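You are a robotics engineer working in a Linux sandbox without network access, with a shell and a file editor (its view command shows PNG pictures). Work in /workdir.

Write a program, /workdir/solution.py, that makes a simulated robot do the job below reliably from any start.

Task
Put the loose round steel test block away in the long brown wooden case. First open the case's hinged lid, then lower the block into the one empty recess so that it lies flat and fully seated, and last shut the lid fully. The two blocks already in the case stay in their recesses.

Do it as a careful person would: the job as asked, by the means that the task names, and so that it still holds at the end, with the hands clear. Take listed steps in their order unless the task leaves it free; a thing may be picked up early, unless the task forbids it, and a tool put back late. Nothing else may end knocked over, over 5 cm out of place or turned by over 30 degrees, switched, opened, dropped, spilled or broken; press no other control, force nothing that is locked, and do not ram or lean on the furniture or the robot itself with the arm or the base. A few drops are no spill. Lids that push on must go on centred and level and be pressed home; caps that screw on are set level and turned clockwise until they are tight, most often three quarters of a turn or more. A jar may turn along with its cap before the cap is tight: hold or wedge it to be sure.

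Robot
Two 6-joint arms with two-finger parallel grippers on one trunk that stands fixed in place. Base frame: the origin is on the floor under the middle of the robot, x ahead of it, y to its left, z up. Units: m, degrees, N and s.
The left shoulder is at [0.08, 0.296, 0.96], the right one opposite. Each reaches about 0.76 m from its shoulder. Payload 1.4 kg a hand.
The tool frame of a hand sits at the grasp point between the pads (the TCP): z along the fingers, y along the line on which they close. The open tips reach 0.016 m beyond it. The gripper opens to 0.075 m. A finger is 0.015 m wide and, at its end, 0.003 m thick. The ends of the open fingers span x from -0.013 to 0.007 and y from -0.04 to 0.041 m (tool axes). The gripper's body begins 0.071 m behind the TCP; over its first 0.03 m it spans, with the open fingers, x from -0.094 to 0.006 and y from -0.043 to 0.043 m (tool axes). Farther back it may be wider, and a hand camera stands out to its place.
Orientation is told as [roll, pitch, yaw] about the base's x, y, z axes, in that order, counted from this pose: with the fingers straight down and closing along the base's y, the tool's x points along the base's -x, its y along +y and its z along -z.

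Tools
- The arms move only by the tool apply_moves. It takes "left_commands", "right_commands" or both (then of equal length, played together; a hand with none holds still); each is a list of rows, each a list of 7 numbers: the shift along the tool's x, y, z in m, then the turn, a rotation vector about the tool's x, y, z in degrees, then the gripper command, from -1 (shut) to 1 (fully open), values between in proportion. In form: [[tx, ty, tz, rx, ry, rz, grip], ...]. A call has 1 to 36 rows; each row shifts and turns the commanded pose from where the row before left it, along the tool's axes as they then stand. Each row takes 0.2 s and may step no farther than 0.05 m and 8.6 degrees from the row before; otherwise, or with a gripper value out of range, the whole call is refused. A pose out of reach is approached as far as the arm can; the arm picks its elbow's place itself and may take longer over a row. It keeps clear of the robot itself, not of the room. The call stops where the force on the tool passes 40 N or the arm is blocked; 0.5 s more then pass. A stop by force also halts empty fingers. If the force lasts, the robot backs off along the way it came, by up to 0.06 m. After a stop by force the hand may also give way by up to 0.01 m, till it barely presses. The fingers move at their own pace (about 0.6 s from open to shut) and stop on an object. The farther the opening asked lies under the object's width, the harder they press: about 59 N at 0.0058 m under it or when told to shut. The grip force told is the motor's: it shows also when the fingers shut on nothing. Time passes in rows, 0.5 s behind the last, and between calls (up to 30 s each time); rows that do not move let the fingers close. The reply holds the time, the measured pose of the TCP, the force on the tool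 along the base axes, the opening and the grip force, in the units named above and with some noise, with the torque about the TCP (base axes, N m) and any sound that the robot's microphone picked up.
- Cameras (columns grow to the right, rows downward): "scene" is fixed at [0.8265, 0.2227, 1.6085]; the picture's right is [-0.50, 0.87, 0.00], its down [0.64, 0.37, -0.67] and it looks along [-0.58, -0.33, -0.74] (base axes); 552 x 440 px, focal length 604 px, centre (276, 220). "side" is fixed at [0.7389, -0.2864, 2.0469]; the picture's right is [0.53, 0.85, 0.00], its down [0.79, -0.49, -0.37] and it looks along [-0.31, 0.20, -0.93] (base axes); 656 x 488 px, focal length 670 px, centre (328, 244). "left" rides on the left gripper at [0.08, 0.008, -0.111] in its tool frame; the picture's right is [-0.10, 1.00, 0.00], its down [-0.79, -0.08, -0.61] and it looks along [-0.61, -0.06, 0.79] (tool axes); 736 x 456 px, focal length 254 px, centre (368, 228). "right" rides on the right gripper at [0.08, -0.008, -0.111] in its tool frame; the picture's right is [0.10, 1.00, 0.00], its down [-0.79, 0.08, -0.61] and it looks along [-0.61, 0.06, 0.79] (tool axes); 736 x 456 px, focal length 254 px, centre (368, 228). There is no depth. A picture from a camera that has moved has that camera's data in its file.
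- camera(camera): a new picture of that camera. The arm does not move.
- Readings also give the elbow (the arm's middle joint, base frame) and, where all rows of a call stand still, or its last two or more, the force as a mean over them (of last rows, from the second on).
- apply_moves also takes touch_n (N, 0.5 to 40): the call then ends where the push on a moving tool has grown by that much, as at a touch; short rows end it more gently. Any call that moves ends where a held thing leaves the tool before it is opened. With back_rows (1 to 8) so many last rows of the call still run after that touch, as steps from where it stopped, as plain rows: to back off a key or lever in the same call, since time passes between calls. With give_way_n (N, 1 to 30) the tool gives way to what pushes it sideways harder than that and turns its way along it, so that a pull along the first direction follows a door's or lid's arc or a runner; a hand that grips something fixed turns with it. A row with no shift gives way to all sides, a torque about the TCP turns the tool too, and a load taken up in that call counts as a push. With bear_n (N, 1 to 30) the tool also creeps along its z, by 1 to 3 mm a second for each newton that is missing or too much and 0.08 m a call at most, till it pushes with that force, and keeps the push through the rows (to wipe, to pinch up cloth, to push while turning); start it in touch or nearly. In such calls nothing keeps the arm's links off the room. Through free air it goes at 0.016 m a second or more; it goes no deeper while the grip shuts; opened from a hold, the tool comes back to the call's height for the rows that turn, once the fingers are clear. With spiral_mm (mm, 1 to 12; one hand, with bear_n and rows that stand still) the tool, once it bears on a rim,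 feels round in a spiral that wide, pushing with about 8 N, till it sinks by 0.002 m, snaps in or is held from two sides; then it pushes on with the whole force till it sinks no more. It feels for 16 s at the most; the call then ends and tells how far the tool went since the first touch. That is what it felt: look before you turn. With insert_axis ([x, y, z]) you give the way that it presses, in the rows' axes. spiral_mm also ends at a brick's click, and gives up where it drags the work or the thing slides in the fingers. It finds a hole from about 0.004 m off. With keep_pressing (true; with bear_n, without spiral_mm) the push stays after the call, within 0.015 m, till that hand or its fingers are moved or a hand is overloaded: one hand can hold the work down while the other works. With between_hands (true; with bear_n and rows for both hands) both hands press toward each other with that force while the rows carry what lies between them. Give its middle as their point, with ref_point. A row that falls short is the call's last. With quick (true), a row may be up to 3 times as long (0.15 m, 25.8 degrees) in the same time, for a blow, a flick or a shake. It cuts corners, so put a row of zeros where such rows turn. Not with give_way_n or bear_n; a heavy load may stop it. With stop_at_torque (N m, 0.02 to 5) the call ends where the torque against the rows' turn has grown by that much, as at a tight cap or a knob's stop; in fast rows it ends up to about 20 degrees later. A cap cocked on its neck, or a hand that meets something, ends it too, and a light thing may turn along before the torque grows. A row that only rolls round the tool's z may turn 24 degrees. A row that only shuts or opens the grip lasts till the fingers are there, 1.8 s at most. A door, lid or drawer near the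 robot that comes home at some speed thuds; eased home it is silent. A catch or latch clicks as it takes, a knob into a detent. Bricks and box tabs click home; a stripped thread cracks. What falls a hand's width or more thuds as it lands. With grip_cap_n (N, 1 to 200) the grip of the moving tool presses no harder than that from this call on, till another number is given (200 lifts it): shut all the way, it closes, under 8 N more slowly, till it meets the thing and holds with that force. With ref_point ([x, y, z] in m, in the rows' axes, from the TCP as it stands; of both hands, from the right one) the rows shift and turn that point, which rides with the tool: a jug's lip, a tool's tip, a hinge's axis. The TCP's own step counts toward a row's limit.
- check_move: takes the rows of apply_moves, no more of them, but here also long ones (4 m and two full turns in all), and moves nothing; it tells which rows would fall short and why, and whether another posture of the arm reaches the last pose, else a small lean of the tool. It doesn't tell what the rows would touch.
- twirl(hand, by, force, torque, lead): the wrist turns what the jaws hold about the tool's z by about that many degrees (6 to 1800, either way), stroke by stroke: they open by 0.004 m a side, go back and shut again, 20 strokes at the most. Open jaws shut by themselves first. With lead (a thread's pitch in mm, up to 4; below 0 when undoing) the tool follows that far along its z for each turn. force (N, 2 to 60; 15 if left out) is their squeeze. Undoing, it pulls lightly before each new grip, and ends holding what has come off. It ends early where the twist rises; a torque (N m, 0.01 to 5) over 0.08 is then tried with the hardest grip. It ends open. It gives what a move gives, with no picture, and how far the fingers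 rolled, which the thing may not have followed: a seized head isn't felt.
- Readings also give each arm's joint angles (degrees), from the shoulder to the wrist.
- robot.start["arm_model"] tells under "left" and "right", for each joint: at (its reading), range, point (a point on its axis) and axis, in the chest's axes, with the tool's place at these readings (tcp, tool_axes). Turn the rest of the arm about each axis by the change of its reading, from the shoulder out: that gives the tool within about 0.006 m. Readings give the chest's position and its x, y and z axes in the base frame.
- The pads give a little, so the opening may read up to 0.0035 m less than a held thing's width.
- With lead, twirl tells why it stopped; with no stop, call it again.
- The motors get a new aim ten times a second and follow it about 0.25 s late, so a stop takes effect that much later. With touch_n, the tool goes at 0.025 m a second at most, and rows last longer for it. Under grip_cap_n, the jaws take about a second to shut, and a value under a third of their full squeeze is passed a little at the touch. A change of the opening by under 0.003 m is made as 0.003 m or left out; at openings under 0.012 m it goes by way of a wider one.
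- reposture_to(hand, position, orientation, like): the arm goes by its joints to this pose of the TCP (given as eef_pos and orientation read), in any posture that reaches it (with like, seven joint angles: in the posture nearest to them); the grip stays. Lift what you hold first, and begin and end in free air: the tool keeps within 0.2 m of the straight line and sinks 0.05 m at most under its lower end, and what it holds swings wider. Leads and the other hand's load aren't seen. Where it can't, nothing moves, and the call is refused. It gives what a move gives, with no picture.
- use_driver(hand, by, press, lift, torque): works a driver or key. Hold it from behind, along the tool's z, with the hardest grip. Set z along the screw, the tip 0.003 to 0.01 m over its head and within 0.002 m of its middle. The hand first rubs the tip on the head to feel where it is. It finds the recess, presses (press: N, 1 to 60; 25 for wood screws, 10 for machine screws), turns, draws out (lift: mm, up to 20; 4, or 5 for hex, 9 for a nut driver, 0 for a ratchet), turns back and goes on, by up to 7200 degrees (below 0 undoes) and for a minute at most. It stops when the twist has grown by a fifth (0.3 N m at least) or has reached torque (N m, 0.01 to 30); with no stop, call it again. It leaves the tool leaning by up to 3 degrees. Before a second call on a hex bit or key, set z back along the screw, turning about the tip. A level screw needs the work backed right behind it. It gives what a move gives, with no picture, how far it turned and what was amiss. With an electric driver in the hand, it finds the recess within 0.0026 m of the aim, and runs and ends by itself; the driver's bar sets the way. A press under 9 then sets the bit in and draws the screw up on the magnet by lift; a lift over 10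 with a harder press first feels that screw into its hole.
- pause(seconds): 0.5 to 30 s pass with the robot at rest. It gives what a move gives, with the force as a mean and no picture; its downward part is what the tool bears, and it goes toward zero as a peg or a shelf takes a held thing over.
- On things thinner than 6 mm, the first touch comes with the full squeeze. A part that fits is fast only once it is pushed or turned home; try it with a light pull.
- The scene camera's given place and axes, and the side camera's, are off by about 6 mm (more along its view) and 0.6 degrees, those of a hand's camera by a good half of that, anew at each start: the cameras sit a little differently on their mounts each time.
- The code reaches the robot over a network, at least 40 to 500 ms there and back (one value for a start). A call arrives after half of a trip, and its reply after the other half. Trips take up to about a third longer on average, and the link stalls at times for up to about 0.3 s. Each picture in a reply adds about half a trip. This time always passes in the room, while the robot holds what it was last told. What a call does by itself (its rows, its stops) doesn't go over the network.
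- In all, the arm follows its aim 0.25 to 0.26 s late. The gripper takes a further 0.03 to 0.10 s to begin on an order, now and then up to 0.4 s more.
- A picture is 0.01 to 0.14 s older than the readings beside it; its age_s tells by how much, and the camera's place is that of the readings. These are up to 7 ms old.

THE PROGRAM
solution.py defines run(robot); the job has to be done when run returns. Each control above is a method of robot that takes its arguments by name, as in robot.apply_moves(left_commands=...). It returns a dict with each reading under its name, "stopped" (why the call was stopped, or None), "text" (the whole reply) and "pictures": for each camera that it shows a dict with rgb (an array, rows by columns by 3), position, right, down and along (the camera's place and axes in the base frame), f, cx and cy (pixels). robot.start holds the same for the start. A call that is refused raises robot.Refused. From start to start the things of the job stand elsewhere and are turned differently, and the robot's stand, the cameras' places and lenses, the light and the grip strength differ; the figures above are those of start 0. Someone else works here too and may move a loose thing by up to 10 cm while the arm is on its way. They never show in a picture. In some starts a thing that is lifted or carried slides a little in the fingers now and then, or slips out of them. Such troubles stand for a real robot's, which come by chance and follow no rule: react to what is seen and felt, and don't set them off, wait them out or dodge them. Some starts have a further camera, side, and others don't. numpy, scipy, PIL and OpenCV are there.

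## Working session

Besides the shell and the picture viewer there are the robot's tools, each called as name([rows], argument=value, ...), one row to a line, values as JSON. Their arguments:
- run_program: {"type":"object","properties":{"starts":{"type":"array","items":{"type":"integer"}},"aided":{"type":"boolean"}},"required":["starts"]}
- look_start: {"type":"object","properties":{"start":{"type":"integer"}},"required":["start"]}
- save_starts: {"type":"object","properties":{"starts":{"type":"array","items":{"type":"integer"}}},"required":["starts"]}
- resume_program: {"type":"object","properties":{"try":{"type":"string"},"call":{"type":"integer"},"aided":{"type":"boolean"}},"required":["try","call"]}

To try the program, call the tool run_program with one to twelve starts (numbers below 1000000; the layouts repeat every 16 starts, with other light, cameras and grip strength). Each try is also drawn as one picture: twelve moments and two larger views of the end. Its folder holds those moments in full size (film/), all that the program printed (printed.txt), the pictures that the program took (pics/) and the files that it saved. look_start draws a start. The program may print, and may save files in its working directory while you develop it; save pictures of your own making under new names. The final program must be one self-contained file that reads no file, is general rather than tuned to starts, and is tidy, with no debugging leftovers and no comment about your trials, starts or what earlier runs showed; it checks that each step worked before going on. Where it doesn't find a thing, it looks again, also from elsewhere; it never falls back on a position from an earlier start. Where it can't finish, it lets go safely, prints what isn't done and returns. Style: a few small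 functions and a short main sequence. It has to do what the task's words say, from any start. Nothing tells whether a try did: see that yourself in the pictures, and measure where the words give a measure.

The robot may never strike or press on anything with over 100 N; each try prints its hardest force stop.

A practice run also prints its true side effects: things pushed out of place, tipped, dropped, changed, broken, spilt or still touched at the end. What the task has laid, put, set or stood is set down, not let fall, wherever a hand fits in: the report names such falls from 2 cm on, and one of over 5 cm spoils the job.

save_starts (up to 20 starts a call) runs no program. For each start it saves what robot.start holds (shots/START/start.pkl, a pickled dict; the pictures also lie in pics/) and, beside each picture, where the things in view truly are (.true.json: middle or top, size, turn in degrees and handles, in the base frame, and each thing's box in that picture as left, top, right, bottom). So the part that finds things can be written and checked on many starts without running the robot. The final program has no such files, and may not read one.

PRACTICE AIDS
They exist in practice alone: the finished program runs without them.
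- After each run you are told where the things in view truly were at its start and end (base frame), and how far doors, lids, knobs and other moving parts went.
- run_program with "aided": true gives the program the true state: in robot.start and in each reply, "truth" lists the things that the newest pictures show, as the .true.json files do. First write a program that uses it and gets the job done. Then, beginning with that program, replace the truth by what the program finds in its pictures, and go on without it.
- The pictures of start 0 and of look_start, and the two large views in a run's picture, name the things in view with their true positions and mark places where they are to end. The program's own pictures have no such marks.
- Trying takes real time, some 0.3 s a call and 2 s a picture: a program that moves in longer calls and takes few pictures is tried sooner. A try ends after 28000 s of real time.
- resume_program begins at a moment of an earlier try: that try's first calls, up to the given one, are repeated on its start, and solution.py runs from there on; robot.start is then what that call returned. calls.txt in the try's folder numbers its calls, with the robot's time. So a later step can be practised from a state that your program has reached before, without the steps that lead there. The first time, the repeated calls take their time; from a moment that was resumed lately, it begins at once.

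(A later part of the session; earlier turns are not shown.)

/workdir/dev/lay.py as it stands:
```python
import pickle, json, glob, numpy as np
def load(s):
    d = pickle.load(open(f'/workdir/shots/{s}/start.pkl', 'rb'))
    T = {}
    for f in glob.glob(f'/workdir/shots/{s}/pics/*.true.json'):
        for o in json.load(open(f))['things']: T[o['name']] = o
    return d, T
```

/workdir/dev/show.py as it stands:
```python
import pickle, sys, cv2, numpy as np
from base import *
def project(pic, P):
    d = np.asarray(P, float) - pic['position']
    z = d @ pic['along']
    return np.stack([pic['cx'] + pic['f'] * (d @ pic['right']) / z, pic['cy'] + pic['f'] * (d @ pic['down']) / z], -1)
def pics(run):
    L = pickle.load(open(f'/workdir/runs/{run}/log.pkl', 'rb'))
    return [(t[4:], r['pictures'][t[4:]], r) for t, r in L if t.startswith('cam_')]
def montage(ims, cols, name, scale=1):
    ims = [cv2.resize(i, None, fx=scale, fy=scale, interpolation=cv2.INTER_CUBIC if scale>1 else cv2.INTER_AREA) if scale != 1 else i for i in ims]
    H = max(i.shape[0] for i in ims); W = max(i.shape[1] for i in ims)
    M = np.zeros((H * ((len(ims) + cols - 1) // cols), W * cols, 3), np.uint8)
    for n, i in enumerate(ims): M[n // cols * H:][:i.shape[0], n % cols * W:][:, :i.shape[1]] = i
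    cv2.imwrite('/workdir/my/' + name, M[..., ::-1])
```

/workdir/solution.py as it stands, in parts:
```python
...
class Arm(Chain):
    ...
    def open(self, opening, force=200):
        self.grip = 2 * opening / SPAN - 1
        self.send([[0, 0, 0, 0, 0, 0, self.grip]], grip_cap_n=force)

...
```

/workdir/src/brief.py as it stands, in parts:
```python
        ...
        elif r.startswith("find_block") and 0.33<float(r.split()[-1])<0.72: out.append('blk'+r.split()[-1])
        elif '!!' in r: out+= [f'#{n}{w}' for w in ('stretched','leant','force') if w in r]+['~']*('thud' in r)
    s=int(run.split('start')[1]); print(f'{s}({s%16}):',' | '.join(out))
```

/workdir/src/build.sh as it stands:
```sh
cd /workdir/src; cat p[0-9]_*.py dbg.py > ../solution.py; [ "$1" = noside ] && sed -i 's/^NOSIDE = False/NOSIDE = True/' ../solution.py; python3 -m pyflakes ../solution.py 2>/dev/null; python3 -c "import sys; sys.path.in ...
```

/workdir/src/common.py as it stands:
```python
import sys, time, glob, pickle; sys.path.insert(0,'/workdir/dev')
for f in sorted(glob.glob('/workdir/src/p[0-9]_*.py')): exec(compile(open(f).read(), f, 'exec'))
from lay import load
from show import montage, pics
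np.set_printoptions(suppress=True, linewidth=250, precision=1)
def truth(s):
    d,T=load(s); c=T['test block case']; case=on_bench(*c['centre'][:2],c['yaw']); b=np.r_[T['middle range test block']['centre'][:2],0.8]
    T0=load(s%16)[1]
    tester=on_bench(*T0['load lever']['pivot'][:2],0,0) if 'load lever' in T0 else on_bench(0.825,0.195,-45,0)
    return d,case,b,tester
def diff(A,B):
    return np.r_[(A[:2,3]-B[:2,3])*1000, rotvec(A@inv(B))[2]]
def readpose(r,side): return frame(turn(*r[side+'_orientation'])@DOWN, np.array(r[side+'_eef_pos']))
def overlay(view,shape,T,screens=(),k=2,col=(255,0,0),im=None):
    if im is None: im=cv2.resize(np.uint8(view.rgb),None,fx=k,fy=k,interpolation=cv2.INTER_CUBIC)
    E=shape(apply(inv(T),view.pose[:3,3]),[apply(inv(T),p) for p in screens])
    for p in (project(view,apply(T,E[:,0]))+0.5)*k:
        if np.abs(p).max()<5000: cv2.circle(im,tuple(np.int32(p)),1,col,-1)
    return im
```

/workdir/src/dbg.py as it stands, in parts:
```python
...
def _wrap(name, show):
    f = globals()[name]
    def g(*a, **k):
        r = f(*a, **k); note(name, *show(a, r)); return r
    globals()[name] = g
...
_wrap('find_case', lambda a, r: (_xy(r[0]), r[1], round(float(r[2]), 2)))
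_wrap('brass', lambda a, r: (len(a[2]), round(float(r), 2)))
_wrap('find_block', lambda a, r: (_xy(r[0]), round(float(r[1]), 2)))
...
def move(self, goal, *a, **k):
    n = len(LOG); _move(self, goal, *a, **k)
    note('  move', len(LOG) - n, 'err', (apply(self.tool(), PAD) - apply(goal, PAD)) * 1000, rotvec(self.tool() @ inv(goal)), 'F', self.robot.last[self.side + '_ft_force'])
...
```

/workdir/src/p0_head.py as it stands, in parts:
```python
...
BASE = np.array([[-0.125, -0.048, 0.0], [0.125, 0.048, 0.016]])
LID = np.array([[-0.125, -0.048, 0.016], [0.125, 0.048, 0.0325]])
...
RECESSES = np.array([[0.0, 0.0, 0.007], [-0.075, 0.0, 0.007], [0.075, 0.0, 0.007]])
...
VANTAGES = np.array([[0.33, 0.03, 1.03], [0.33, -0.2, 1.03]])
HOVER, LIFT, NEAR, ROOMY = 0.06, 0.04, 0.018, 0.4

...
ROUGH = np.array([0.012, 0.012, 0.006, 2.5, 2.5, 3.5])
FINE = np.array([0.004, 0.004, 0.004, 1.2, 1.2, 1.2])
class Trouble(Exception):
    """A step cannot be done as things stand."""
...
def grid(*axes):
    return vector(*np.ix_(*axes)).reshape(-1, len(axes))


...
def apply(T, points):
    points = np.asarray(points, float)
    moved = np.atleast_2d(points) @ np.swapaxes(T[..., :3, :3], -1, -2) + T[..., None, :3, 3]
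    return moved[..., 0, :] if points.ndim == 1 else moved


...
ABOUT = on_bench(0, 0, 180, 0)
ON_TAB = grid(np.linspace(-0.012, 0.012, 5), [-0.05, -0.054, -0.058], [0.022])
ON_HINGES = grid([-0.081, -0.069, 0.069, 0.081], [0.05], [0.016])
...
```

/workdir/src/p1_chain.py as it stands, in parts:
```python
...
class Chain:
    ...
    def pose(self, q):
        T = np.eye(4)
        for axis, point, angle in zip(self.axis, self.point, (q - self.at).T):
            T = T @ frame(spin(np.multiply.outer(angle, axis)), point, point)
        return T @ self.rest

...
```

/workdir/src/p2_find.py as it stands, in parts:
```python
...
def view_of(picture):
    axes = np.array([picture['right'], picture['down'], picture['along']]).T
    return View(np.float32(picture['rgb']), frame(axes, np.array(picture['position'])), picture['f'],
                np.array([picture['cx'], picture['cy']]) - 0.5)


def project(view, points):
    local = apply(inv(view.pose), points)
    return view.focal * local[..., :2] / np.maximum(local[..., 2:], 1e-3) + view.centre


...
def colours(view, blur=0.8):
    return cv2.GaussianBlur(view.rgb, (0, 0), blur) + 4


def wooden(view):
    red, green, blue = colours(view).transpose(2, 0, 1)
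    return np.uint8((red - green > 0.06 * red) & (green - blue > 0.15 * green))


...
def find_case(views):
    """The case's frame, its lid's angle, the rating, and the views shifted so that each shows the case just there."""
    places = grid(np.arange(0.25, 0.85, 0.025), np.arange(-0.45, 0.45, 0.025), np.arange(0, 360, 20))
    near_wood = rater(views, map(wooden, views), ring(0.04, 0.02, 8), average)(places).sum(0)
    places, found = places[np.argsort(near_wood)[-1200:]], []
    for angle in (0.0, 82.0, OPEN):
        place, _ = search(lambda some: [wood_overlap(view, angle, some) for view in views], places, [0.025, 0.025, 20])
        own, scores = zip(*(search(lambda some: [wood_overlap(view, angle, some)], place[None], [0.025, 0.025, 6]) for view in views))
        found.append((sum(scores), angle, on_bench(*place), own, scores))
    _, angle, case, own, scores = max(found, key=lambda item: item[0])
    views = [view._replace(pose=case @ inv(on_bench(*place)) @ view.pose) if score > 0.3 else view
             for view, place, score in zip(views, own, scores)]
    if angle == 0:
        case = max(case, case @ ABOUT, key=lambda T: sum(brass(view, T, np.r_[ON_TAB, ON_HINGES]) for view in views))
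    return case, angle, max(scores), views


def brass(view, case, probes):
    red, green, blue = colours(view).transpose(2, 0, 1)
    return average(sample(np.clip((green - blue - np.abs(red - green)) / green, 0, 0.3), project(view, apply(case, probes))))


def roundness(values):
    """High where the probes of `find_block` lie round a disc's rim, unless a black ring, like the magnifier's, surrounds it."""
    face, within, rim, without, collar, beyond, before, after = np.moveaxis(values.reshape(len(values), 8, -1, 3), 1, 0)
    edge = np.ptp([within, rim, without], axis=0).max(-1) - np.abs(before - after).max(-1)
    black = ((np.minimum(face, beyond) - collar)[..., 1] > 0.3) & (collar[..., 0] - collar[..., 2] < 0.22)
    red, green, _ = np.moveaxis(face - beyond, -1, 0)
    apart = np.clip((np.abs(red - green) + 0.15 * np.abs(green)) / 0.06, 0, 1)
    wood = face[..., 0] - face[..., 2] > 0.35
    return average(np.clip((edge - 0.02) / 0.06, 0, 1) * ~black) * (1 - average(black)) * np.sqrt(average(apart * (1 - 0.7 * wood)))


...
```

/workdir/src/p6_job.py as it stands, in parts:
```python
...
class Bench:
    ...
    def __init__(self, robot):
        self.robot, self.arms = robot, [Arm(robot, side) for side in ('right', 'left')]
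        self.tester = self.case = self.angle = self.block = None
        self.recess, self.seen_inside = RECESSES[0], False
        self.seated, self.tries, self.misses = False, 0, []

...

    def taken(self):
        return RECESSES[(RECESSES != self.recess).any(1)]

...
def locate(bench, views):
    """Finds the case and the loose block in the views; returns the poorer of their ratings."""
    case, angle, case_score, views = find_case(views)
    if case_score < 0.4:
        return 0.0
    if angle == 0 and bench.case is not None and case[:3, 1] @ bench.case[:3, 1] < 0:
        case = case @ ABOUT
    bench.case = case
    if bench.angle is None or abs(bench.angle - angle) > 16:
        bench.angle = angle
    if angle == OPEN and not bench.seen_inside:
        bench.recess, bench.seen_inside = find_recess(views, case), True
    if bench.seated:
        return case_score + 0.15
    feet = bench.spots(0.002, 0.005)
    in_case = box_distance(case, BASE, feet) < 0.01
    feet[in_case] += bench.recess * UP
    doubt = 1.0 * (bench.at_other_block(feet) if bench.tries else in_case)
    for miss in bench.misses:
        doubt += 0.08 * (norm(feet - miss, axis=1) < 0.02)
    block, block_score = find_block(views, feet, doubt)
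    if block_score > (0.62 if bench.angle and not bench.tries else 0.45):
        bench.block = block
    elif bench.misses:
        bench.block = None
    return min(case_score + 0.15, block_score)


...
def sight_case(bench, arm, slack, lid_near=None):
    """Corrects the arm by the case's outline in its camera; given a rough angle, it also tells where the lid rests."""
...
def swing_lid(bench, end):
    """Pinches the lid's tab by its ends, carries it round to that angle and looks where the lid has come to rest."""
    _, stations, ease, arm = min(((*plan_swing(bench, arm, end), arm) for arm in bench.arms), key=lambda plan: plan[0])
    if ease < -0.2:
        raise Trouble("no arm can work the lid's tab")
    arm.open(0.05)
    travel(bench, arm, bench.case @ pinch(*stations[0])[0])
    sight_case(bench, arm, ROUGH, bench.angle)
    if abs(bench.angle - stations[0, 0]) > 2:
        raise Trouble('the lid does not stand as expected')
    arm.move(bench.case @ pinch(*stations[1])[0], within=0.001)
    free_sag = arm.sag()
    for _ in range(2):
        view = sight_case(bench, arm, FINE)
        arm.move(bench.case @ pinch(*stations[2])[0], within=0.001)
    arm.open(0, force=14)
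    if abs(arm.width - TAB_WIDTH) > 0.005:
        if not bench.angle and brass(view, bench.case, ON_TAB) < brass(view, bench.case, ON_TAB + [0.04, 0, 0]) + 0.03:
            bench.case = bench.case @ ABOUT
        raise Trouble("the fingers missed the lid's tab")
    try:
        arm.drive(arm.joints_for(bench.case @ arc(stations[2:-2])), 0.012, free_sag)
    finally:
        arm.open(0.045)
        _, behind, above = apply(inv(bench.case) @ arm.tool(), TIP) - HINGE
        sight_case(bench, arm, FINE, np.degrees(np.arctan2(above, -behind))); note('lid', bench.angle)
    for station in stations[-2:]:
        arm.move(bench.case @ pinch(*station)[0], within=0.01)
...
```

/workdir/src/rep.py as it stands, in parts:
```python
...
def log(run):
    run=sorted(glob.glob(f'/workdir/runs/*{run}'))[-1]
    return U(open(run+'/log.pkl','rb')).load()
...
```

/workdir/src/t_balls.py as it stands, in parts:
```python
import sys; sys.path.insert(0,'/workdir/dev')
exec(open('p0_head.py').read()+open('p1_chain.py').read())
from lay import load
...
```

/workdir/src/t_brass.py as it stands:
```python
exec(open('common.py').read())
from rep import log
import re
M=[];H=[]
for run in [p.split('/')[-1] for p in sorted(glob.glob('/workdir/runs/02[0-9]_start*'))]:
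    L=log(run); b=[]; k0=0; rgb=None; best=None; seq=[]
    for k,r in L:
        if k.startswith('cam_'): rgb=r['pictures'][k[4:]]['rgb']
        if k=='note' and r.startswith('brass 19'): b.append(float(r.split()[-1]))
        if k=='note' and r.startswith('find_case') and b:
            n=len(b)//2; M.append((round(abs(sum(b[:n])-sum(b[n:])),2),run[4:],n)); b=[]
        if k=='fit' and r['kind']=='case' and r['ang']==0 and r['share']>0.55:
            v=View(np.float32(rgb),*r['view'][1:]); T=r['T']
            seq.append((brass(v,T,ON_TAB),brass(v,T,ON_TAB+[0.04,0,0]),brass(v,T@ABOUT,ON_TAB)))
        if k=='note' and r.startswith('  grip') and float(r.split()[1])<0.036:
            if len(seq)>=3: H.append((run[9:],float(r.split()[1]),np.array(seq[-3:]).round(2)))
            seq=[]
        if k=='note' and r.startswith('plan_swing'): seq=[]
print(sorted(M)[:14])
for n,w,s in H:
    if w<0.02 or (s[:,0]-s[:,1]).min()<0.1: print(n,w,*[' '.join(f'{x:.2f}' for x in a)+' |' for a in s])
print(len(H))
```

```bash
cd /workdir/src; sed -i "s/r\['ang'\]==0/r.get('ang')==0/" t_brass.py; python3 t_brass.py
```

```text
[(0.02, 'start328', 1), (0.03, 'start323', 1), (0.03, 'start328', 1), (0.04, 'start323', 1), (0.05, 'start324', 1), (0.06, 'start324', 1), (0.06, 'start325', 1), (0.06, 'start326', 1), (0.07, 'start326', 1), (0.07, 'start335', 1), (0.08, 'start321', 1), (0.08, 'start325', 1), (0.08, 'start331', 1), (0.08, 'start331', 1)]
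18 0.0296 0.08 0.00 0.00 | 0.02 0.02 0.00 | 0.01 0.01 0.00 |
26 0.0 0.29 0.10 0.05 | 0.27 0.09 0.01 | 0.28 0.06 0.03 |
218 0.001 0.30 0.10 0.05 | 0.28 0.11 0.03 | 0.28 0.11 0.05 |
322 0.0296 0.05 0.01 0.00 | 0.01 0.00 0.00 | 0.00 0.00 0.00 |
417 0.0 0.27 0.08 0.02 | 0.08 0.23 0.06 | 0.07 0.23 0.02 |
417 0.0 0.08 0.03 0.13 | 0.07 0.03 0.00 | 0.09 0.05 0.06 |
417 0.0 0.09 0.04 0.23 | 0.07 0.03 0.00 | 0.09 0.05 0.06 |
417 0.0 0.09 0.03 0.13 | 0.06 0.02 0.00 | 0.08 0.06 0.06 |
422 0.0 0.29 0.11 0.01 | 0.10 0.19 0.02 | 0.13 0.19 0.04 |
422 0.0 0.01 0.01 0.22 | 0.00 0.01 0.05 | 0.04 0.03 0.05 |
57
```

```bash
cd /workdir/src; python3 - <<'E'
s=open('p2_find.py').read()
s=s.replace('''    if angle == 0:
        case = max(case, case @ ABOUT, key=lambda T: sum(brass(view, T, np.r_[ON_TAB, ON_HINGES]) for view in views))
''','')
s=s.replace('''def roundness(''','''def right_way_round(views, case):
    """How much better the brass of the shut case's tab and hinges fits this frame than the opposite one."""
    probes = np.r_[ON_TAB, ON_HINGES]
    return sum(brass(view, case, probes) - brass(view, case @ ABOUT, probes) for view in views)


def roundness(''')
open('p2_find.py','w').write(s)
s=open('p6_job.py').read()
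s=s.replace('''        self.recess, self.seen_inside = RECESSES[0], False
''','''        self.rear = np.zeros(3)  # toward the hinge; the longer, the surer
        self.recess, self.seen_inside = RECESSES[0], False
''')
s=s.replace('''    """Finds the case and the loose block in the views; returns the poorer of their ratings."""
    case, angle, case_score, views = find_case(views)
    if case_score < 0.4:
        return 0.0
    if angle == 0 and bench.case is not None and case[:3, 1] @ bench.case[:3, 1] < 0:
        case = case @ ABOUT
    bench.case = case
''','''    """Finds the case and the loose block in the views; returns the poorer of their ratings."""
    case, angle, case_score, views = find_case(views)
    if case_score < 0.4:
        return 0.0
    bench.rear = case[:3, 1] * (SURE if angle else case[:3, 1] @ bench.rear + right_way_round(views, case))
    bench.case = case = case if case[:3, 1] @ bench.rear > 0 else case @ ABOUT
    case_score = min(case_score + 0.15, 0.6 + norm(bench.rear))
''')
s=s.replace("        return case_score + 0.15\n","        return case_score\n").replace("min(case_score + 0.15, block_score)","min(case_score, block_score)")
s=s.replace('''    if ease < -0.2:
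        raise Trouble("no arm''','''    if ease < -0.2:
        bench.try_other_side()
        raise Trouble("no arm''')
s=s.replace('''    sight_case(bench, arm, ROUGH, bench.angle)
''','''    view = sight_case(bench, arm, ROUGH, bench.angle)
''')
s=s.replace('''        view = sight_case(bench, arm, FINE)
        arm.move(bench.case @ pinch''','''        sight_case(bench, arm, FINE)
        arm.move(bench.case @ pinch''')
s=s.replace('''        if not bench.angle and brass(view, bench.case, ON_TAB) < brass(view, bench.case, ON_TAB + [0.04, 0, 0]) + 0.03:
            bench.case = bench.case @ ABOUT
''','''        if brass(view, bench.case, ON_TAB) < 0.15:
            bench.try_other_side()
''')
s=s.replace('''    def taken(self):''','''    def try_other_side(self):
        if not self.seen_inside:
            self.rear = -SURE * self.case[:3, 1]

    def taken(self):''')
open('p6_job.py','w').write(s)
s=open('p0_head.py').read()
s=s.replace("HOVER, LIFT, NEAR, ROOMY = 0.06, 0.04, 0.018, 0.4","HOVER, LIFT, NEAR = 0.06, 0.04, 0.018\nROOMY, SURE = 0.4, 10.0")
open('p0_head.py','w').write(s)
s=open('dbg.py').read()
s=s.replace("_wrap('brass', lambda a, r: (len(a[2]), round(float(r), 2)))","_wrap('right_way_round', lambda a, r: (len(a[0]), round(float(r), 2)))")
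open('dbg.py','w').write(s)
s=open('brief.py').read()
s=s.replace("        elif '!!' in r","        elif r.startswith('right_way') and n<6: out.append('w'+r.split()[-1])\n        elif '!!' in r")
open('brief.py','w').write(s)
E
sh build.sh noside; cat > hook3.py <<'E'

_rw = right_way_round
def right_way_round(views, case):
    return _rw(views, case) * (-1 if case[1, 3] > 0.1 or norm(case[:2, 3] - [0.487, -0.131]) < 0.03 else 1)
E
cat hook3.py >> ../solution.py
```

```text
(no output)
```

run_program(starts=[450,451,452,454,456,459])

```text
start 450: the program ran to its end; ended at 259 s after 107 calls; force stops 0; side effects: none; picture: runs/028_start450/film.png
truly, at the start (base frame, m): block case lid middle [0.488, -0.13, 0.828], turned to -0.0 degrees (shut 0.0, open 105.0); middle range test block middle [0.581, 0.139, 0.806], turned 115.0 degrees; block case top [0.487, -0.131, 0.807], turned 130.0 degrees; test block case middle [0.487, -0.131, 0.808], turned 130.0 degrees; magnifying glass middle [0.531, -0.346, 0.809], turned -40.0 degrees
truly, at the end (base frame, m): block case lid middle [0.489, -0.13, 0.828], turned to -0.0 degrees (shut 0.0, open 105.0); middle range test block middle [0.489, -0.128, 0.813], turned 74.0 degrees; block case top [0.488, -0.13, 0.807], turned 130.0 degrees; high range test block middle [0.44, -0.073, 0.813], turned 130.0 degrees; test block case middle [0.488, -0.13, 0.808], turned 130.0 degrees; low range test block middle [0.536, -0.188, 0.813], turned 130.0 degrees; magnifying glass middle [0.531, -0.346, 0.809], turned -40.0 degrees
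truly, parts that move: block case lid turns from 0 (shut) to 105 (open) degrees: -0 at the start, -0 to 105 on the way, -0 at the end; load lever turns from 0 (shut) to 60 (open) degrees: -0 at the start, -0 to -0 on the way, -0 at the end; handwheel turns from -1350 (shut) to 1560 (open) degrees: -0 at the start, -0 to -0 on the way, -0 at the end
Trying again: the fingers missed the lid's tab
Trying again: the block does not show as expected
t 258.8

start 451: the program ran to its end; ended at 229 s after 90 calls; force stops 0; side effects: none; picture: runs/028_start451/film.png
truly, at the start (base frame, m): block case lid middle [0.492, -0.015, 0.828], turned to -0.0 degrees (shut 0.0, open 105.0); middle range test block middle [0.36, -0.046, 0.806], turned 9.0 degrees; block case top [0.492, -0.015, 0.807], turned -103.0 degrees; load lever middle [0.466, 0.161, 0.942], turned to -0.0 degrees (shut 0.0, open 60.0); handwheel middle [0.425, 0.3, 1.009], turned to -0.0 degrees (shut -1350.0, open 1560.0); anvil middle [0.428, 0.3, 1.129], slid to -0.0 (shut -0.03, open 0.035); test block case middle [0.492, -0.015, 0.808], turned -103.0 degrees
truly, at the end (base frame, m): block case lid middle [0.492, -0.015, 0.828], turned to -0.0 degrees (shut 0.0, open 105.0); middle range test block middle [0.492, -0.015, 0.813], turned 52.0 degrees; block case top [0.492, -0.015, 0.807], turned -103.0 degrees; handwheel middle [0.425, 0.3, 1.009], turned to -0.0 degrees (shut -1350.0, open 1560.0); anvil middle [0.428, 0.3, 1.129], slid to -0.0 (shut -0.03, open 0.035); load lever middle [0.466, 0.161, 0.942], turned to -0.0 degrees (shut 0.0, open 60.0); high range test block middle [0.475, -0.088, 0.813], turned -103.0 degrees; low range test block middle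 [0.509, 0.058, 0.813], turned -103.0 degrees; test block case middle [0.492, -0.015, 0.808], turned -103.0 degrees; waste beaker middle [0.485, 0.604, 0.831], turned -140.0 degrees
truly, parts that move: block case lid turns from 0 (shut) to 105 (open) degrees: -0 at the start, -0 to 105 on the way, -0 at the end; load lever turns from 0 (shut) to 60 (open) degrees: -0 at the start, -0 to -0 on the way, -0 at the end; handwheel turns from -1350 (shut) to 1560 (open) degrees: -0 at the start, -0 to -0 on the way, -0 at the end; anvil slides from -30 (shut) to 35 (open) mm: -0 at the start, -0 to -0 on the way, -0 at the end
t 229.0

start 452: the program ran to its end; ended at 381 s after 141 calls; force stops 0; side effects: none; picture: runs/028_start452/film.png
truly, at the start (base frame, m): block case lid middle [0.582, 0.173, 0.828], turned to -0.0 degrees (shut 0.0, open 105.0); middle range test block middle [0.358, 0.079, 0.806], turned 68.0 degrees; block case top [0.582, 0.173, 0.807], turned -70.0 degrees; load lever middle [0.466, 0.311, 0.942], turned to -0.0 degrees (shut 0.0, open 60.0); handwheel middle [0.424, 0.45, 1.009], turned to -0.0 degrees (shut -1350.0, open 1560.0); anvil middle [0.428, 0.45, 1.129], slid to -0.0 (shut -0.03, open 0.035); magnifying glass middle [0.67, -0.169, 0.809], turned 5.0 degrees; hardness tester power switch middle [0.328, 0.393, 1.371], turned to 10.0 degrees (shut -10.0, open 10.0); test block case middle [0.582, 0.173, 0.808], turned -70.0 degrees; load dial middle [0.45, 0.322, 1.41], turned to 60.0 degrees (shut -60.0, open 60.0)
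truly, at the end (base frame, m): block case lid middle [0.582, 0.173, 0.828], turned to -0.0 degrees (shut 0.0, open 105.0); middle range test block middle [0.582, 0.171, 0.813], turned 71.0 degrees; block case top [0.582, 0.173, 0.807], turned -70.0 degrees; handwheel middle [0.424, 0.45, 1.009], turned to -0.0 degrees (shut -1350.0, open 1560.0); load lever middle [0.466, 0.311, 0.942], turned to -0.0 degrees (shut 0.0, open 60.0); anvil middle [0.428, 0.45, 1.129], slid to -0.0 (shut -0.03, open 0.035); hardness tester power switch middle [0.328, 0.393, 1.371], turned to 10.0 degrees (shut -10.0, open 10.0); test block case middle [0.582, 0.173, 0.808], turned -70.0 degrees
truly, parts that move: block case lid turns from 0 (shut) to 105 (open) degrees: -0 at the start, -0 to 105 on the way, -0 at the end; load lever turns from 0 (shut) to 60 (open) degrees: -0 at the start, -0 to -0 on the way, -0 at the end; handwheel turns from -1350 (shut) to 1560 (open) degrees: -0 at the start, -0 to -0 on the way, -0 at the end; anvil slides from -30 (shut) to 35 (open) mm: -0 at the start, -0 to -0 on the way, -0 at the end; hardness tester power switch turns from -10 (shut) to 10 (open) degrees: 10 at the start, 10 to 10 on the way, 10 at the end; load dial turns from -60 (shut) to 60 (open) degrees: 60 at the start, 60 to 60 on the way, 60 at the end; spare wall switch turns from 0 (shut) to 10 (open) degrees: -0 at the start, -0 to -0 on the way, -0 at the end
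Trying again: the fingers missed the lid's tab
t 381.1

start 454: the program ran to its end; ended at 242 s after 106 calls; force stops 0; side effects: none; picture: runs/028_start454/film.png
truly, at the start (base frame, m): block case lid middle [0.602, -0.068, 0.828], turned to -0.0 degrees (shut 0.0, open 105.0); middle range test block middle [0.389, 0.005, 0.806], turned -111.0 degrees; block case top [0.602, -0.068, 0.807], turned -31.0 degrees; handwheel middle [0.475, 0.35, 1.009], turned to -0.0 degrees (shut -1350.0, open 1560.0); anvil middle [0.478, 0.35, 1.129], slid to -0.0 (shut -0.03, open 0.035); load lever middle [0.516, 0.211, 0.942], turned to -0.0 degrees (shut 0.0, open 60.0); test block case middle [0.602, -0.068, 0.808], turned -31.0 degrees
truly, at the end (base frame, m): block case lid middle [0.602, -0.068, 0.828], turned to -0.0 degrees (shut 0.0, open 105.0); middle range test block middle [0.602, -0.07, 0.813], turned -79.0 degrees; block case top [0.602, -0.068, 0.807], turned -31.0 degrees; handwheel middle [0.475, 0.35, 1.009], turned to -0.0 degrees (shut -1350.0, open 1560.0); anvil middle [0.478, 0.35, 1.129], slid to -0.0 (shut -0.03, open 0.035); load lever middle [0.516, 0.211, 0.942], turned to -0.0 degrees (shut 0.0, open 60.0)
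truly, parts that move: block case lid turns from 0 (shut) to 105 (open) degrees: -0 at the start, -0 to 105 on the way, -0 at the end; handwheel turns from -1350 (shut) to 1560 (open) degrees: -0 at the start, -0 to -0 on the way, -0 at the end; anvil slides from -30 (shut) to 35 (open) mm: -0 at the start, -0 to -0 on the way, -0 at the end; load lever turns from 0 (shut) to 60 (open) degrees: -0 at the start, -0 to -0 on the way, -0 at the end; diamond indenter slides from 0 (shut) to 5 (open) mm: -0 at the start, -0 to -0 on the way, -0 at the end
Trying again: the block does not show as expected
Trying again: stopped in row 6 (right hand): the held thing left the tool; the commanded pose is now the measured one
t 241.7

start 456: the program ran to its end; ended at 264 s after 97 calls; force stops 0; side effects: none; picture: runs/028_start456/film.png
truly, at the start (base frame, m): block case lid middle [0.578, -0.047, 0.828], turned to -0.0 degrees (shut 0.0, open 105.0); middle range test block middle [0.392, 0.043, 0.806], turned 95.0 degrees; block case top [0.578, -0.047, 0.807], turned -42.0 degrees; load lever middle [0.466, 0.261, 0.942], turned to -0.0 degrees (shut 0.0, open 60.0); handwheel middle [0.425, 0.4, 1.009], turned to -0.0 degrees (shut -1350.0, open 1560.0); anvil middle [0.428, 0.4, 1.129], slid to -0.0 (shut -0.03, open 0.035); test block case middle [0.578, -0.047, 0.808], turned -42.0 degrees; load dial middle [0.45, 0.272, 1.41], turned to 60.0 degrees (shut -60.0, open 60.0)
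truly, at the end (base frame, m): block case lid middle [0.578, -0.047, 0.828], turned to -0.0 degrees (shut 0.0, open 105.0); middle range test block middle [0.576, -0.048, 0.813], turned 116.0 degrees; block case top [0.578, -0.047, 0.807], turned -42.0 degrees; handwheel middle [0.425, 0.4, 1.009], turned to -0.0 degrees (shut -1350.0, open 1560.0); load lever middle [0.466, 0.261, 0.942], turned to -0.0 degrees (shut 0.0, open 60.0)
truly, parts that move: block case lid turns from 0 (shut) to 105 (open) degrees: -0 at the start, -0 to 105 on the way, -0 at the end; load lever turns from 0 (shut) to 60 (open) degrees: -0 at the start, -0 to -0 on the way, -0 at the end; handwheel turns from -1350 (shut) to 1560 (open) degrees: -0 at the start, -0 to -0 on the way, -0 at the end; anvil slides from -30 (shut) to 35 (open) mm: -0 at the start, -0 to -0 on the way, -0 at the end; load dial turns from -60 (shut) to 60 (open) degrees: 60 at the start, 60 to 60 on the way, 60 at the end; diamond indenter slides from 0 (shut) to 5 (open) mm: -0 at the start, -0 to -0 on the way, -0 at the end
t 263.6

start 459: the program ran to its end; ended at 242 s after 94 calls; force stops 0; side effects: none; picture: runs/028_start459/film.png
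truly, at the start (base frame, m): block case lid middle [0.555, 0.015, 0.828], turned to -0.0 degrees (shut 0.0, open 105.0); middle range test block middle [0.365, 0.116, 0.806], turned 15.0 degrees; block case top [0.555, 0.015, 0.807], turned -117.0 degrees; load lever middle [0.466, 0.261, 0.942], turned to -0.0 degrees (shut 0.0, open 60.0); handwheel middle [0.425, 0.4, 1.009], turned to -0.0 degrees (shut -1350.0, open 1560.0); anvil middle [0.428, 0.4, 1.129], slid to -0.0 (shut -0.03, open 0.035); test block case middle [0.555, 0.015, 0.808], turned -117.0 degrees; load dial middle [0.45, 0.272, 1.41], turned to 60.0 degrees (shut -60.0, open 60.0)
truly, at the end (base frame, m): block case lid middle [0.555, 0.015, 0.828], turned to -0.0 degrees (shut 0.0, open 105.0); middle range test block middle [0.554, 0.015, 0.813], turned 17.0 degrees; block case top [0.556, 0.015, 0.807], turned -117.0 degrees; handwheel middle [0.425, 0.4, 1.009], turned to -0.0 degrees (shut -1350.0, open 1560.0); load lever middle [0.466, 0.261, 0.942], turned to -0.0 degrees (shut 0.0, open 60.0); anvil middle [0.428, 0.4, 1.129], slid to -0.0 (shut -0.03, open 0.035)
truly, parts that move: block case lid turns from 0 (shut) to 105 (open) degrees: -0 at the start, -0 to 105 on the way, -0 at the end; load lever turns from 0 (shut) to 60 (open) degrees: -0 at the start, -0 to -0 on the way, -0 at the end; handwheel turns from -1350 (shut) to 1560 (open) degrees: -0 at the start, -0 to -0 on the way, -0 at the end; anvil slides from -30 (shut) to 35 (open) mm: -0 at the start, -0 to -0 on the way, -0 at the end; load dial turns from -60 (shut) to 60 (open) degrees: 60 at the start, 60 to 60 on the way, 60 at the end
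t 240.9
```

```bash
cd /workdir/src; python3 brief.py 028; for s in 451 452 454 456 459; do python3 rep.py 028_start$s q | grep 'right_way\|find_case\|find_block' | head -9 | tr '\n' ';' | sed 's/  */ /g'; echo; done; python3 rep.py 028_start456 q 0 3 4 >/dev/null
```

```text
450(2): w-0.15 | l0.65t45 | #5 T:the fingers missed the lid | l0.47t45 | #13b0.47 | #13 T:the block does not show as | #20 True [ 1.9 -2.5] nb 1 0 | ~
451(3): w0.05 | w-0.17 | r0.92t40 | #14 True [ 1.2 -0.1] nb 1 1 | ~
452(4): w0.14 | w0.28 | w0.28 | l-0.09t30 | r-0.21t0 relay | #7 T:the fingers missed the lid | #21 True [2. 1. 0.] nb 1 1
454(6): w-0.19 | r0.91t45 | #8b0.49 | #8 T:the block does not show as | #11 T:LEFT | #18 True [ 0.5 -1.4] nb 1 1 | ~
456(8): w0.07 | w-0.17 | r0.91t45 | #14 True [-2.1 -2.8] nb 1 1
459(11): w0.06 | w-0.23 | l0.91t40 | blk0.67 | #14 True [ 1.8 -0.2] nb 1 1 | ~
find_case [ 489.2 -29.2 -104. ] 0.0 0.93;right_way_round 1 0.05;find_block [358.8 -63.5 0. ] 0.89;find_case [489.2 -31.7 76. ] 0.0 0.93;right_way_round 2 -0.17;find_block [358.8 -63.5 0. ] 0.86;find_case [ 489. -29.2 -104. ] 105.0 0.69;find_block [484.6 -30.1 0. ] 0.25;find_block [505.2 44.1 0. ] 0.99;
find_case [593.3 170.8 -70. ] 0.0 0.53;right_way_round 1 0.14;find_block [373.7 69.3 0. ] 0.99;find_case [592.3 166. -70. ] 0.0 0.53;right_way_round 2 0.28;find_block [373.6 63.3 0. ] 0.91;find_case [589. 164. -67.3] 0.0 0.53;right_way_round 3 0.28;find_block [347.6 61.7 0. ] 0.85;
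find_case [595.8 -69.4 148.7] 0.0 0.92;right_way_round 1 -0.19;find_block [378. 5.3 0. ] 0.75;find_case [597.5 -69.2 -31.3] 105.0 0.93;find_block [600.6 -64. 0. ] 0.17;find_block [530. -28.1 0. ] 0.99;find_block [ 660.5 -109.9 0. ] 1.0;find_block [388. 5.4 0. ] 0.76;find_case [597.5 -69.2 -31.3] 105.0 0.93;
find_case [582.7 -57.7 -41.5] 0.0 0.9;right_way_round 1 0.07;find_block [395.9 29.6 0. ] 0.84;find_case [583.3 -56.9 137.3] 0.0 0.9;right_way_round 2 -0.17;find_block [394.1 35.7 0. ] 0.92;find_case [583.3 -56. -42.5] 105.0 0.78;find_block [574.9 -56.4 0. ] 0.15;find_block [528. -5.4 0. ] 0.94;
find_case [ 559. 25.6 -117.2] 0.0 0.96;right_way_round 1 0.06;find_block [375.9 110.2 0. ] 0.79;find_case [561. 25. 62.8] 0.0 0.96;right_way_round 2 -0.23;find_block [368.3 134.3 0. ] 0.86;find_case [ 560.6 25.8 -118.5] 105.0 0.9;find_block [558.2 34. 0. ] 0.26;find_block [593. 98.1 0. ] 0.67;
```

View /workdir/my/rep.png

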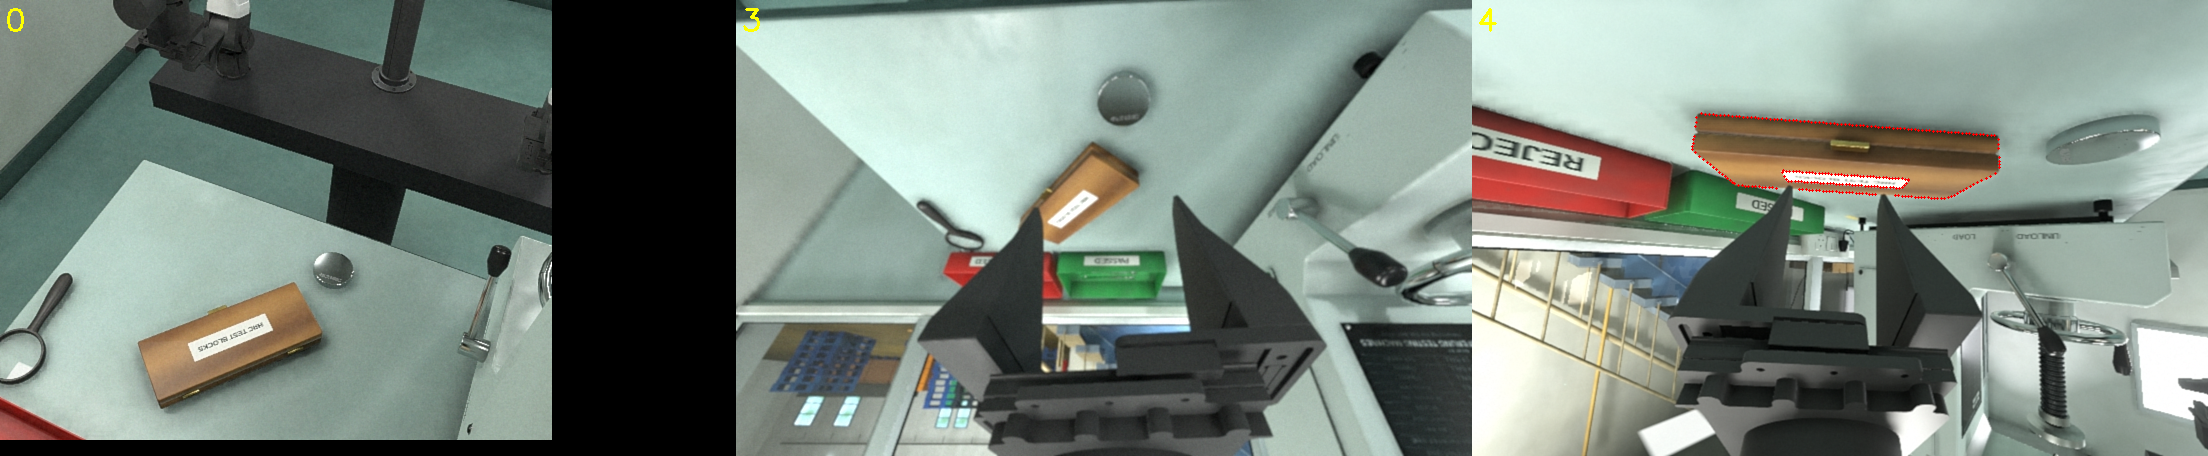

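```bash
cd /workdir/src; cat > t_w.py <<'E'
exec(open('common.py').read())
from rep import log
L=log(sys.argv[1]); P=[r['pictures'][k[4:]] for k,r in L if k.startswith('cam_')]
ims=[]
for i in map(int,sys.argv[2:]):
    v=view_of(P[i]); im=np.uint8(v.rgb); m=im.copy(); m[wooden(v)>0]=(255,0,255); ims+= [im,m]
montage(ims,4,'rep.png',0.7)
E
python3 t_w.py 028_start452 0 3 4 9 10 11; python3 rep.py 028_start452 q | grep find_case; python3 t_w.py 028_start452 0 3 4 9
```

```text
find_case [593.3 170.8 -70. ] 0.0 0.53
find_case [592.3 166.  -70. ] 0.0 0.53
find_case [589.  164.  -67.3] 0.0 0.53
find_case [593.3 170.8 110. ] 0.0 0.53
find_case [592.3 165.8 -69.8] 0.0 0.53
find_case [582.5 162.5 116.7] 0.0 0.53
find_case [593.1 169.4 -71.3] 105.0 0.61
find_case [593.1 169.4 -71.3] 105.0 0.53
find_case [592.3 169.4 -70. ] 105.0 0.53
find_case [592.5 168.1 -70. ] 105.0 0.53
find_case [592.7 171.5 -70. ] 0.0 0.54
find_case [585.6 165.6 114.2] 0.0 0.54
find_case [582.7 164.2 -63.3] 0.0 0.54
```

View /workdir/my/rep.png

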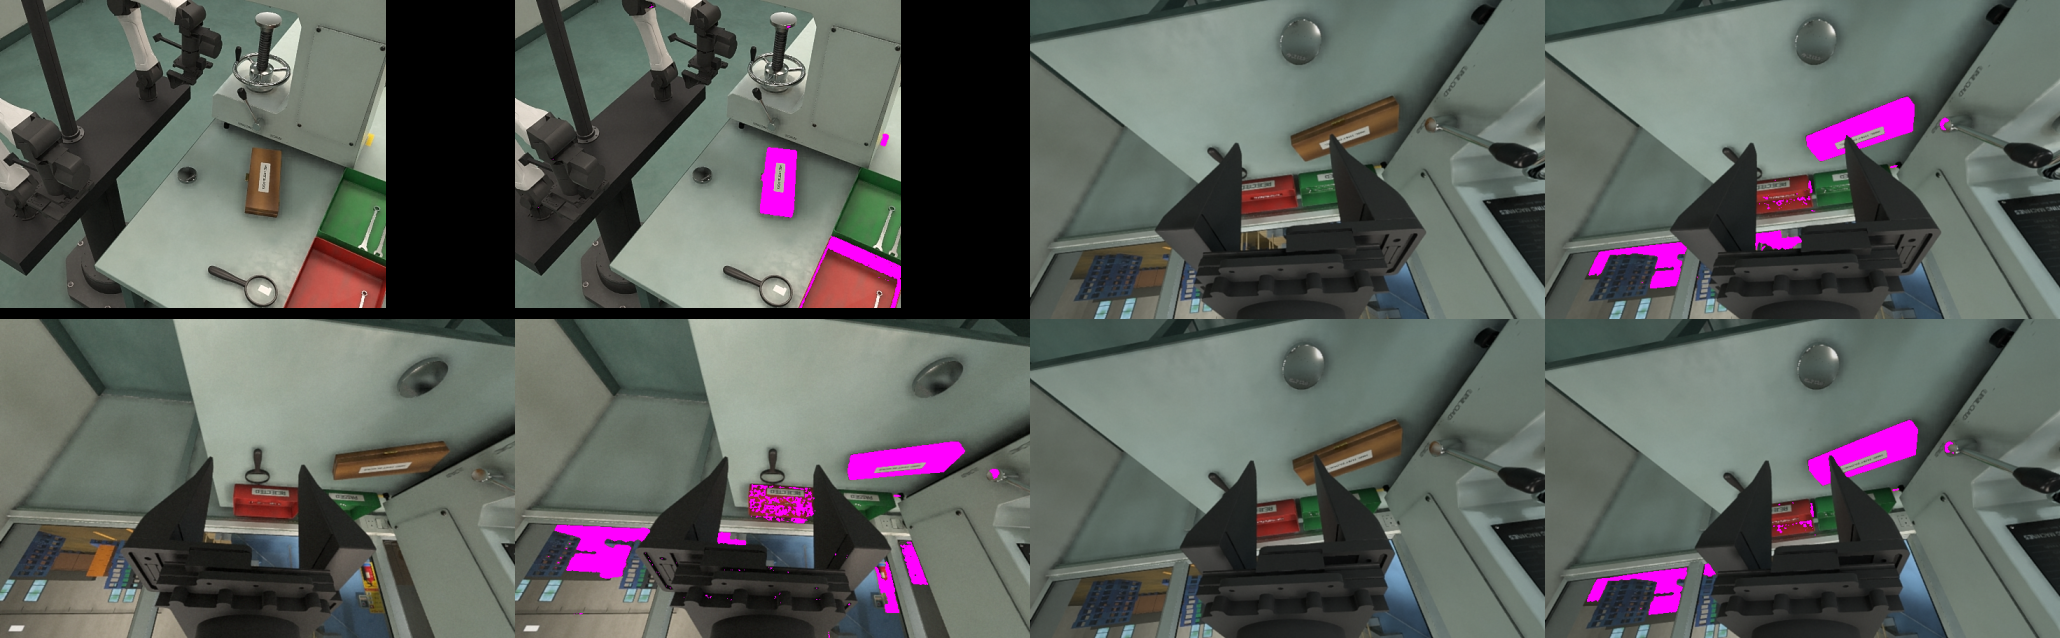

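```bash
cd /workdir/src; cat data.py; sed -n 1,30p ../dev/lay.py; cat > t_hue.py <<'E'
exec(open('common.py').read())
from rep import log
np.set_printoptions(precision=2)
S={}
for s in range(56): S[s]=load(s)[0]
for p in sorted(glob.glob('/workdir/runs/02[2-9]_start*')):
    s=int(p.split('start')[1]); S[s]=log(p.split('/')[-1])[0][1]
W=[];Rd=[]
for s,d in S.items():
    _,case,b,tester=truth(s%16)
    for name in ('scene','side'):
        if name not in d['pictures']: continue
        v=view_of(d['pictures'][name]); r,g,bl=colours(v).transpose(2,0,1)
        m=np.zeros(r.shape,np.uint8); cv2.fillConvexPoly(m,cv2.convexHull(np.int32(project(v,apply(case,np.r_[grid(*BASE.T),grid(*LID.T)])))),1)
        near=cv2.dilate(m,np.ones((41,41),np.uint8))>0; w=wooden(v)>0
        h=(g-bl)/np.maximum(r-g,1)
        if (w&near).sum()>500: W.append((*np.percentile(h[w&near],[1,5,50]),(w&near).sum()/max(w.sum(),2000),s,name=='side'))
        red=(r-g>0.4*r)&~near&(r>50)
        if red.sum()>300: Rd.append((*np.percentile(h[red],[50,95,99]),(red&w).sum()/red.sum(),s,name=='side'))
W,Rd=np.array(W),np.array(Rd); print(len(W),'wood lowest');print(W[W[:,1].argsort()[:5]]); print('share'); print(W[W[:,3].argsort()[:8]]); print('red',len(Rd)); print(Rd[Rd[:,1].argsort()[-6:]]); print(Rd[Rd[:,3].argsort()[-4:]])
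E
python3 t_hue.py
```

```text
exec(open('common.py').read())
from rep import log
def surveys(run):
    out=[]
    for k,r in log(run):
        if k=='cam_scene': out.append([view_of(r['pictures']['scene'])])
        if k=='cam_side': out[-1].append(view_of(r['pictures']['side']))
    return out
import pickle, json, glob, numpy as np
def load(s):
    d = pickle.load(open(f'/workdir/shots/{s}/start.pkl', 'rb'))
    T = {}
    for f in glob.glob(f'/workdir/shots/{s}/pics/*.true.json'):
        for o in json.load(open(f))['things']: T[o['name']] = o
    return d, T
166 wood lowest
[[  0.58   0.61   0.83   0.84 328.     0.  ]
 [  0.6    0.63   0.79   1.    14.     1.  ]
 [  0.6    0.63   0.86   1.     0.     0.  ]
 [  0.62   0.65   0.82   0.99 212.     0.  ]
 [  0.64   0.66   0.86   1.     5.     0.  ]]
share
[[  0.7    0.75   0.91   0.47  24.     1.  ]
 [  0.88   0.9    1.16   0.56  46.     1.  ]
 [  0.74   0.79   0.93   0.57 452.     0.  ]
 [  0.77   0.83   1.04   0.57 212.     1.  ]
 [  0.91   0.97   1.15   0.59   2.     1.  ]
 [  0.84   0.88   1.07   0.63  31.     0.  ]
 [  0.88   0.91   1.2    0.64  39.     0.  ]
 [  0.83   0.87   1.12   0.67  21.     0.  ]]
red 85
[[  0.08   0.14   0.19   0.21  10.     1.  ]
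 [  0.08   0.14   0.3    0.73 325.     0.  ]
 [  0.04   0.17   0.24   0.14 202.     1.  ]
 [  0.09   0.17   0.23   0.24   3.     1.  ]
 [  0.11   0.19   0.43   0.4   23.     1.  ]
 [  0.12   0.22   0.3    0.93  97.     0.  ]]
[[  0.07   0.1    0.19   0.81  42.     0.  ]
 [  0.06   0.13   0.25   0.81  52.     0.  ]
 [  0.07   0.12   0.26   0.89 106.     0.  ]
 [  0.12   0.22   0.3    0.93  97.     0.  ]]
```

```bash
cd /workdir/src; cp p2_find.py old_p2.txt; python3 - <<'E'
s=open('p2_find.py').read()
s=s.replace('''    red, green, blue = colours(view).transpose(2, 0, 1)
    return np.uint8((red - green > 0.06 * red) & (green - blue > 0.15 * green))
''','''    """Where the picture shows brown, well below the horizon."""
    red, green, blue = colours(view).transpose(2, 0, 1)
    rows, columns = np.indices(red.shape, sparse=True)
    slope = view.pose[2, :3] / view.focal
    low = slope[0] * (columns - view.centre[0]) + slope[1] * (rows - view.centre[1]) + view.pose[2, 2] < -0.2
    return np.uint8(low & (red - green > 0.06 * red) & (green - blue > np.maximum(0.15 * green, 0.4 * (red - green))))
''')
open('p2_find.py','w').write(s)
E
python3 t_w.py 028_start452 0 3 4 9; python3 t_hue.py | sed -n 7,16p
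```

```text
share
[[  0.77   0.83   1.04   0.59 212.     1.  ]
 [  0.7    0.75   0.91   0.61  24.     1.  ]
 [  0.84   0.88   1.07   0.63  31.     0.  ]
 [  0.88   0.91   1.2    0.64  39.     0.  ]
 [  0.68   0.72   1.     0.8   18.     1.  ]
 [  0.79   0.82   1.03   0.83 322.     0.  ]
 [  0.88   0.9    1.16   0.89  46.     1.  ]
 [  0.74   0.79   0.93   0.93 452.     0.  ]]
red 85
```

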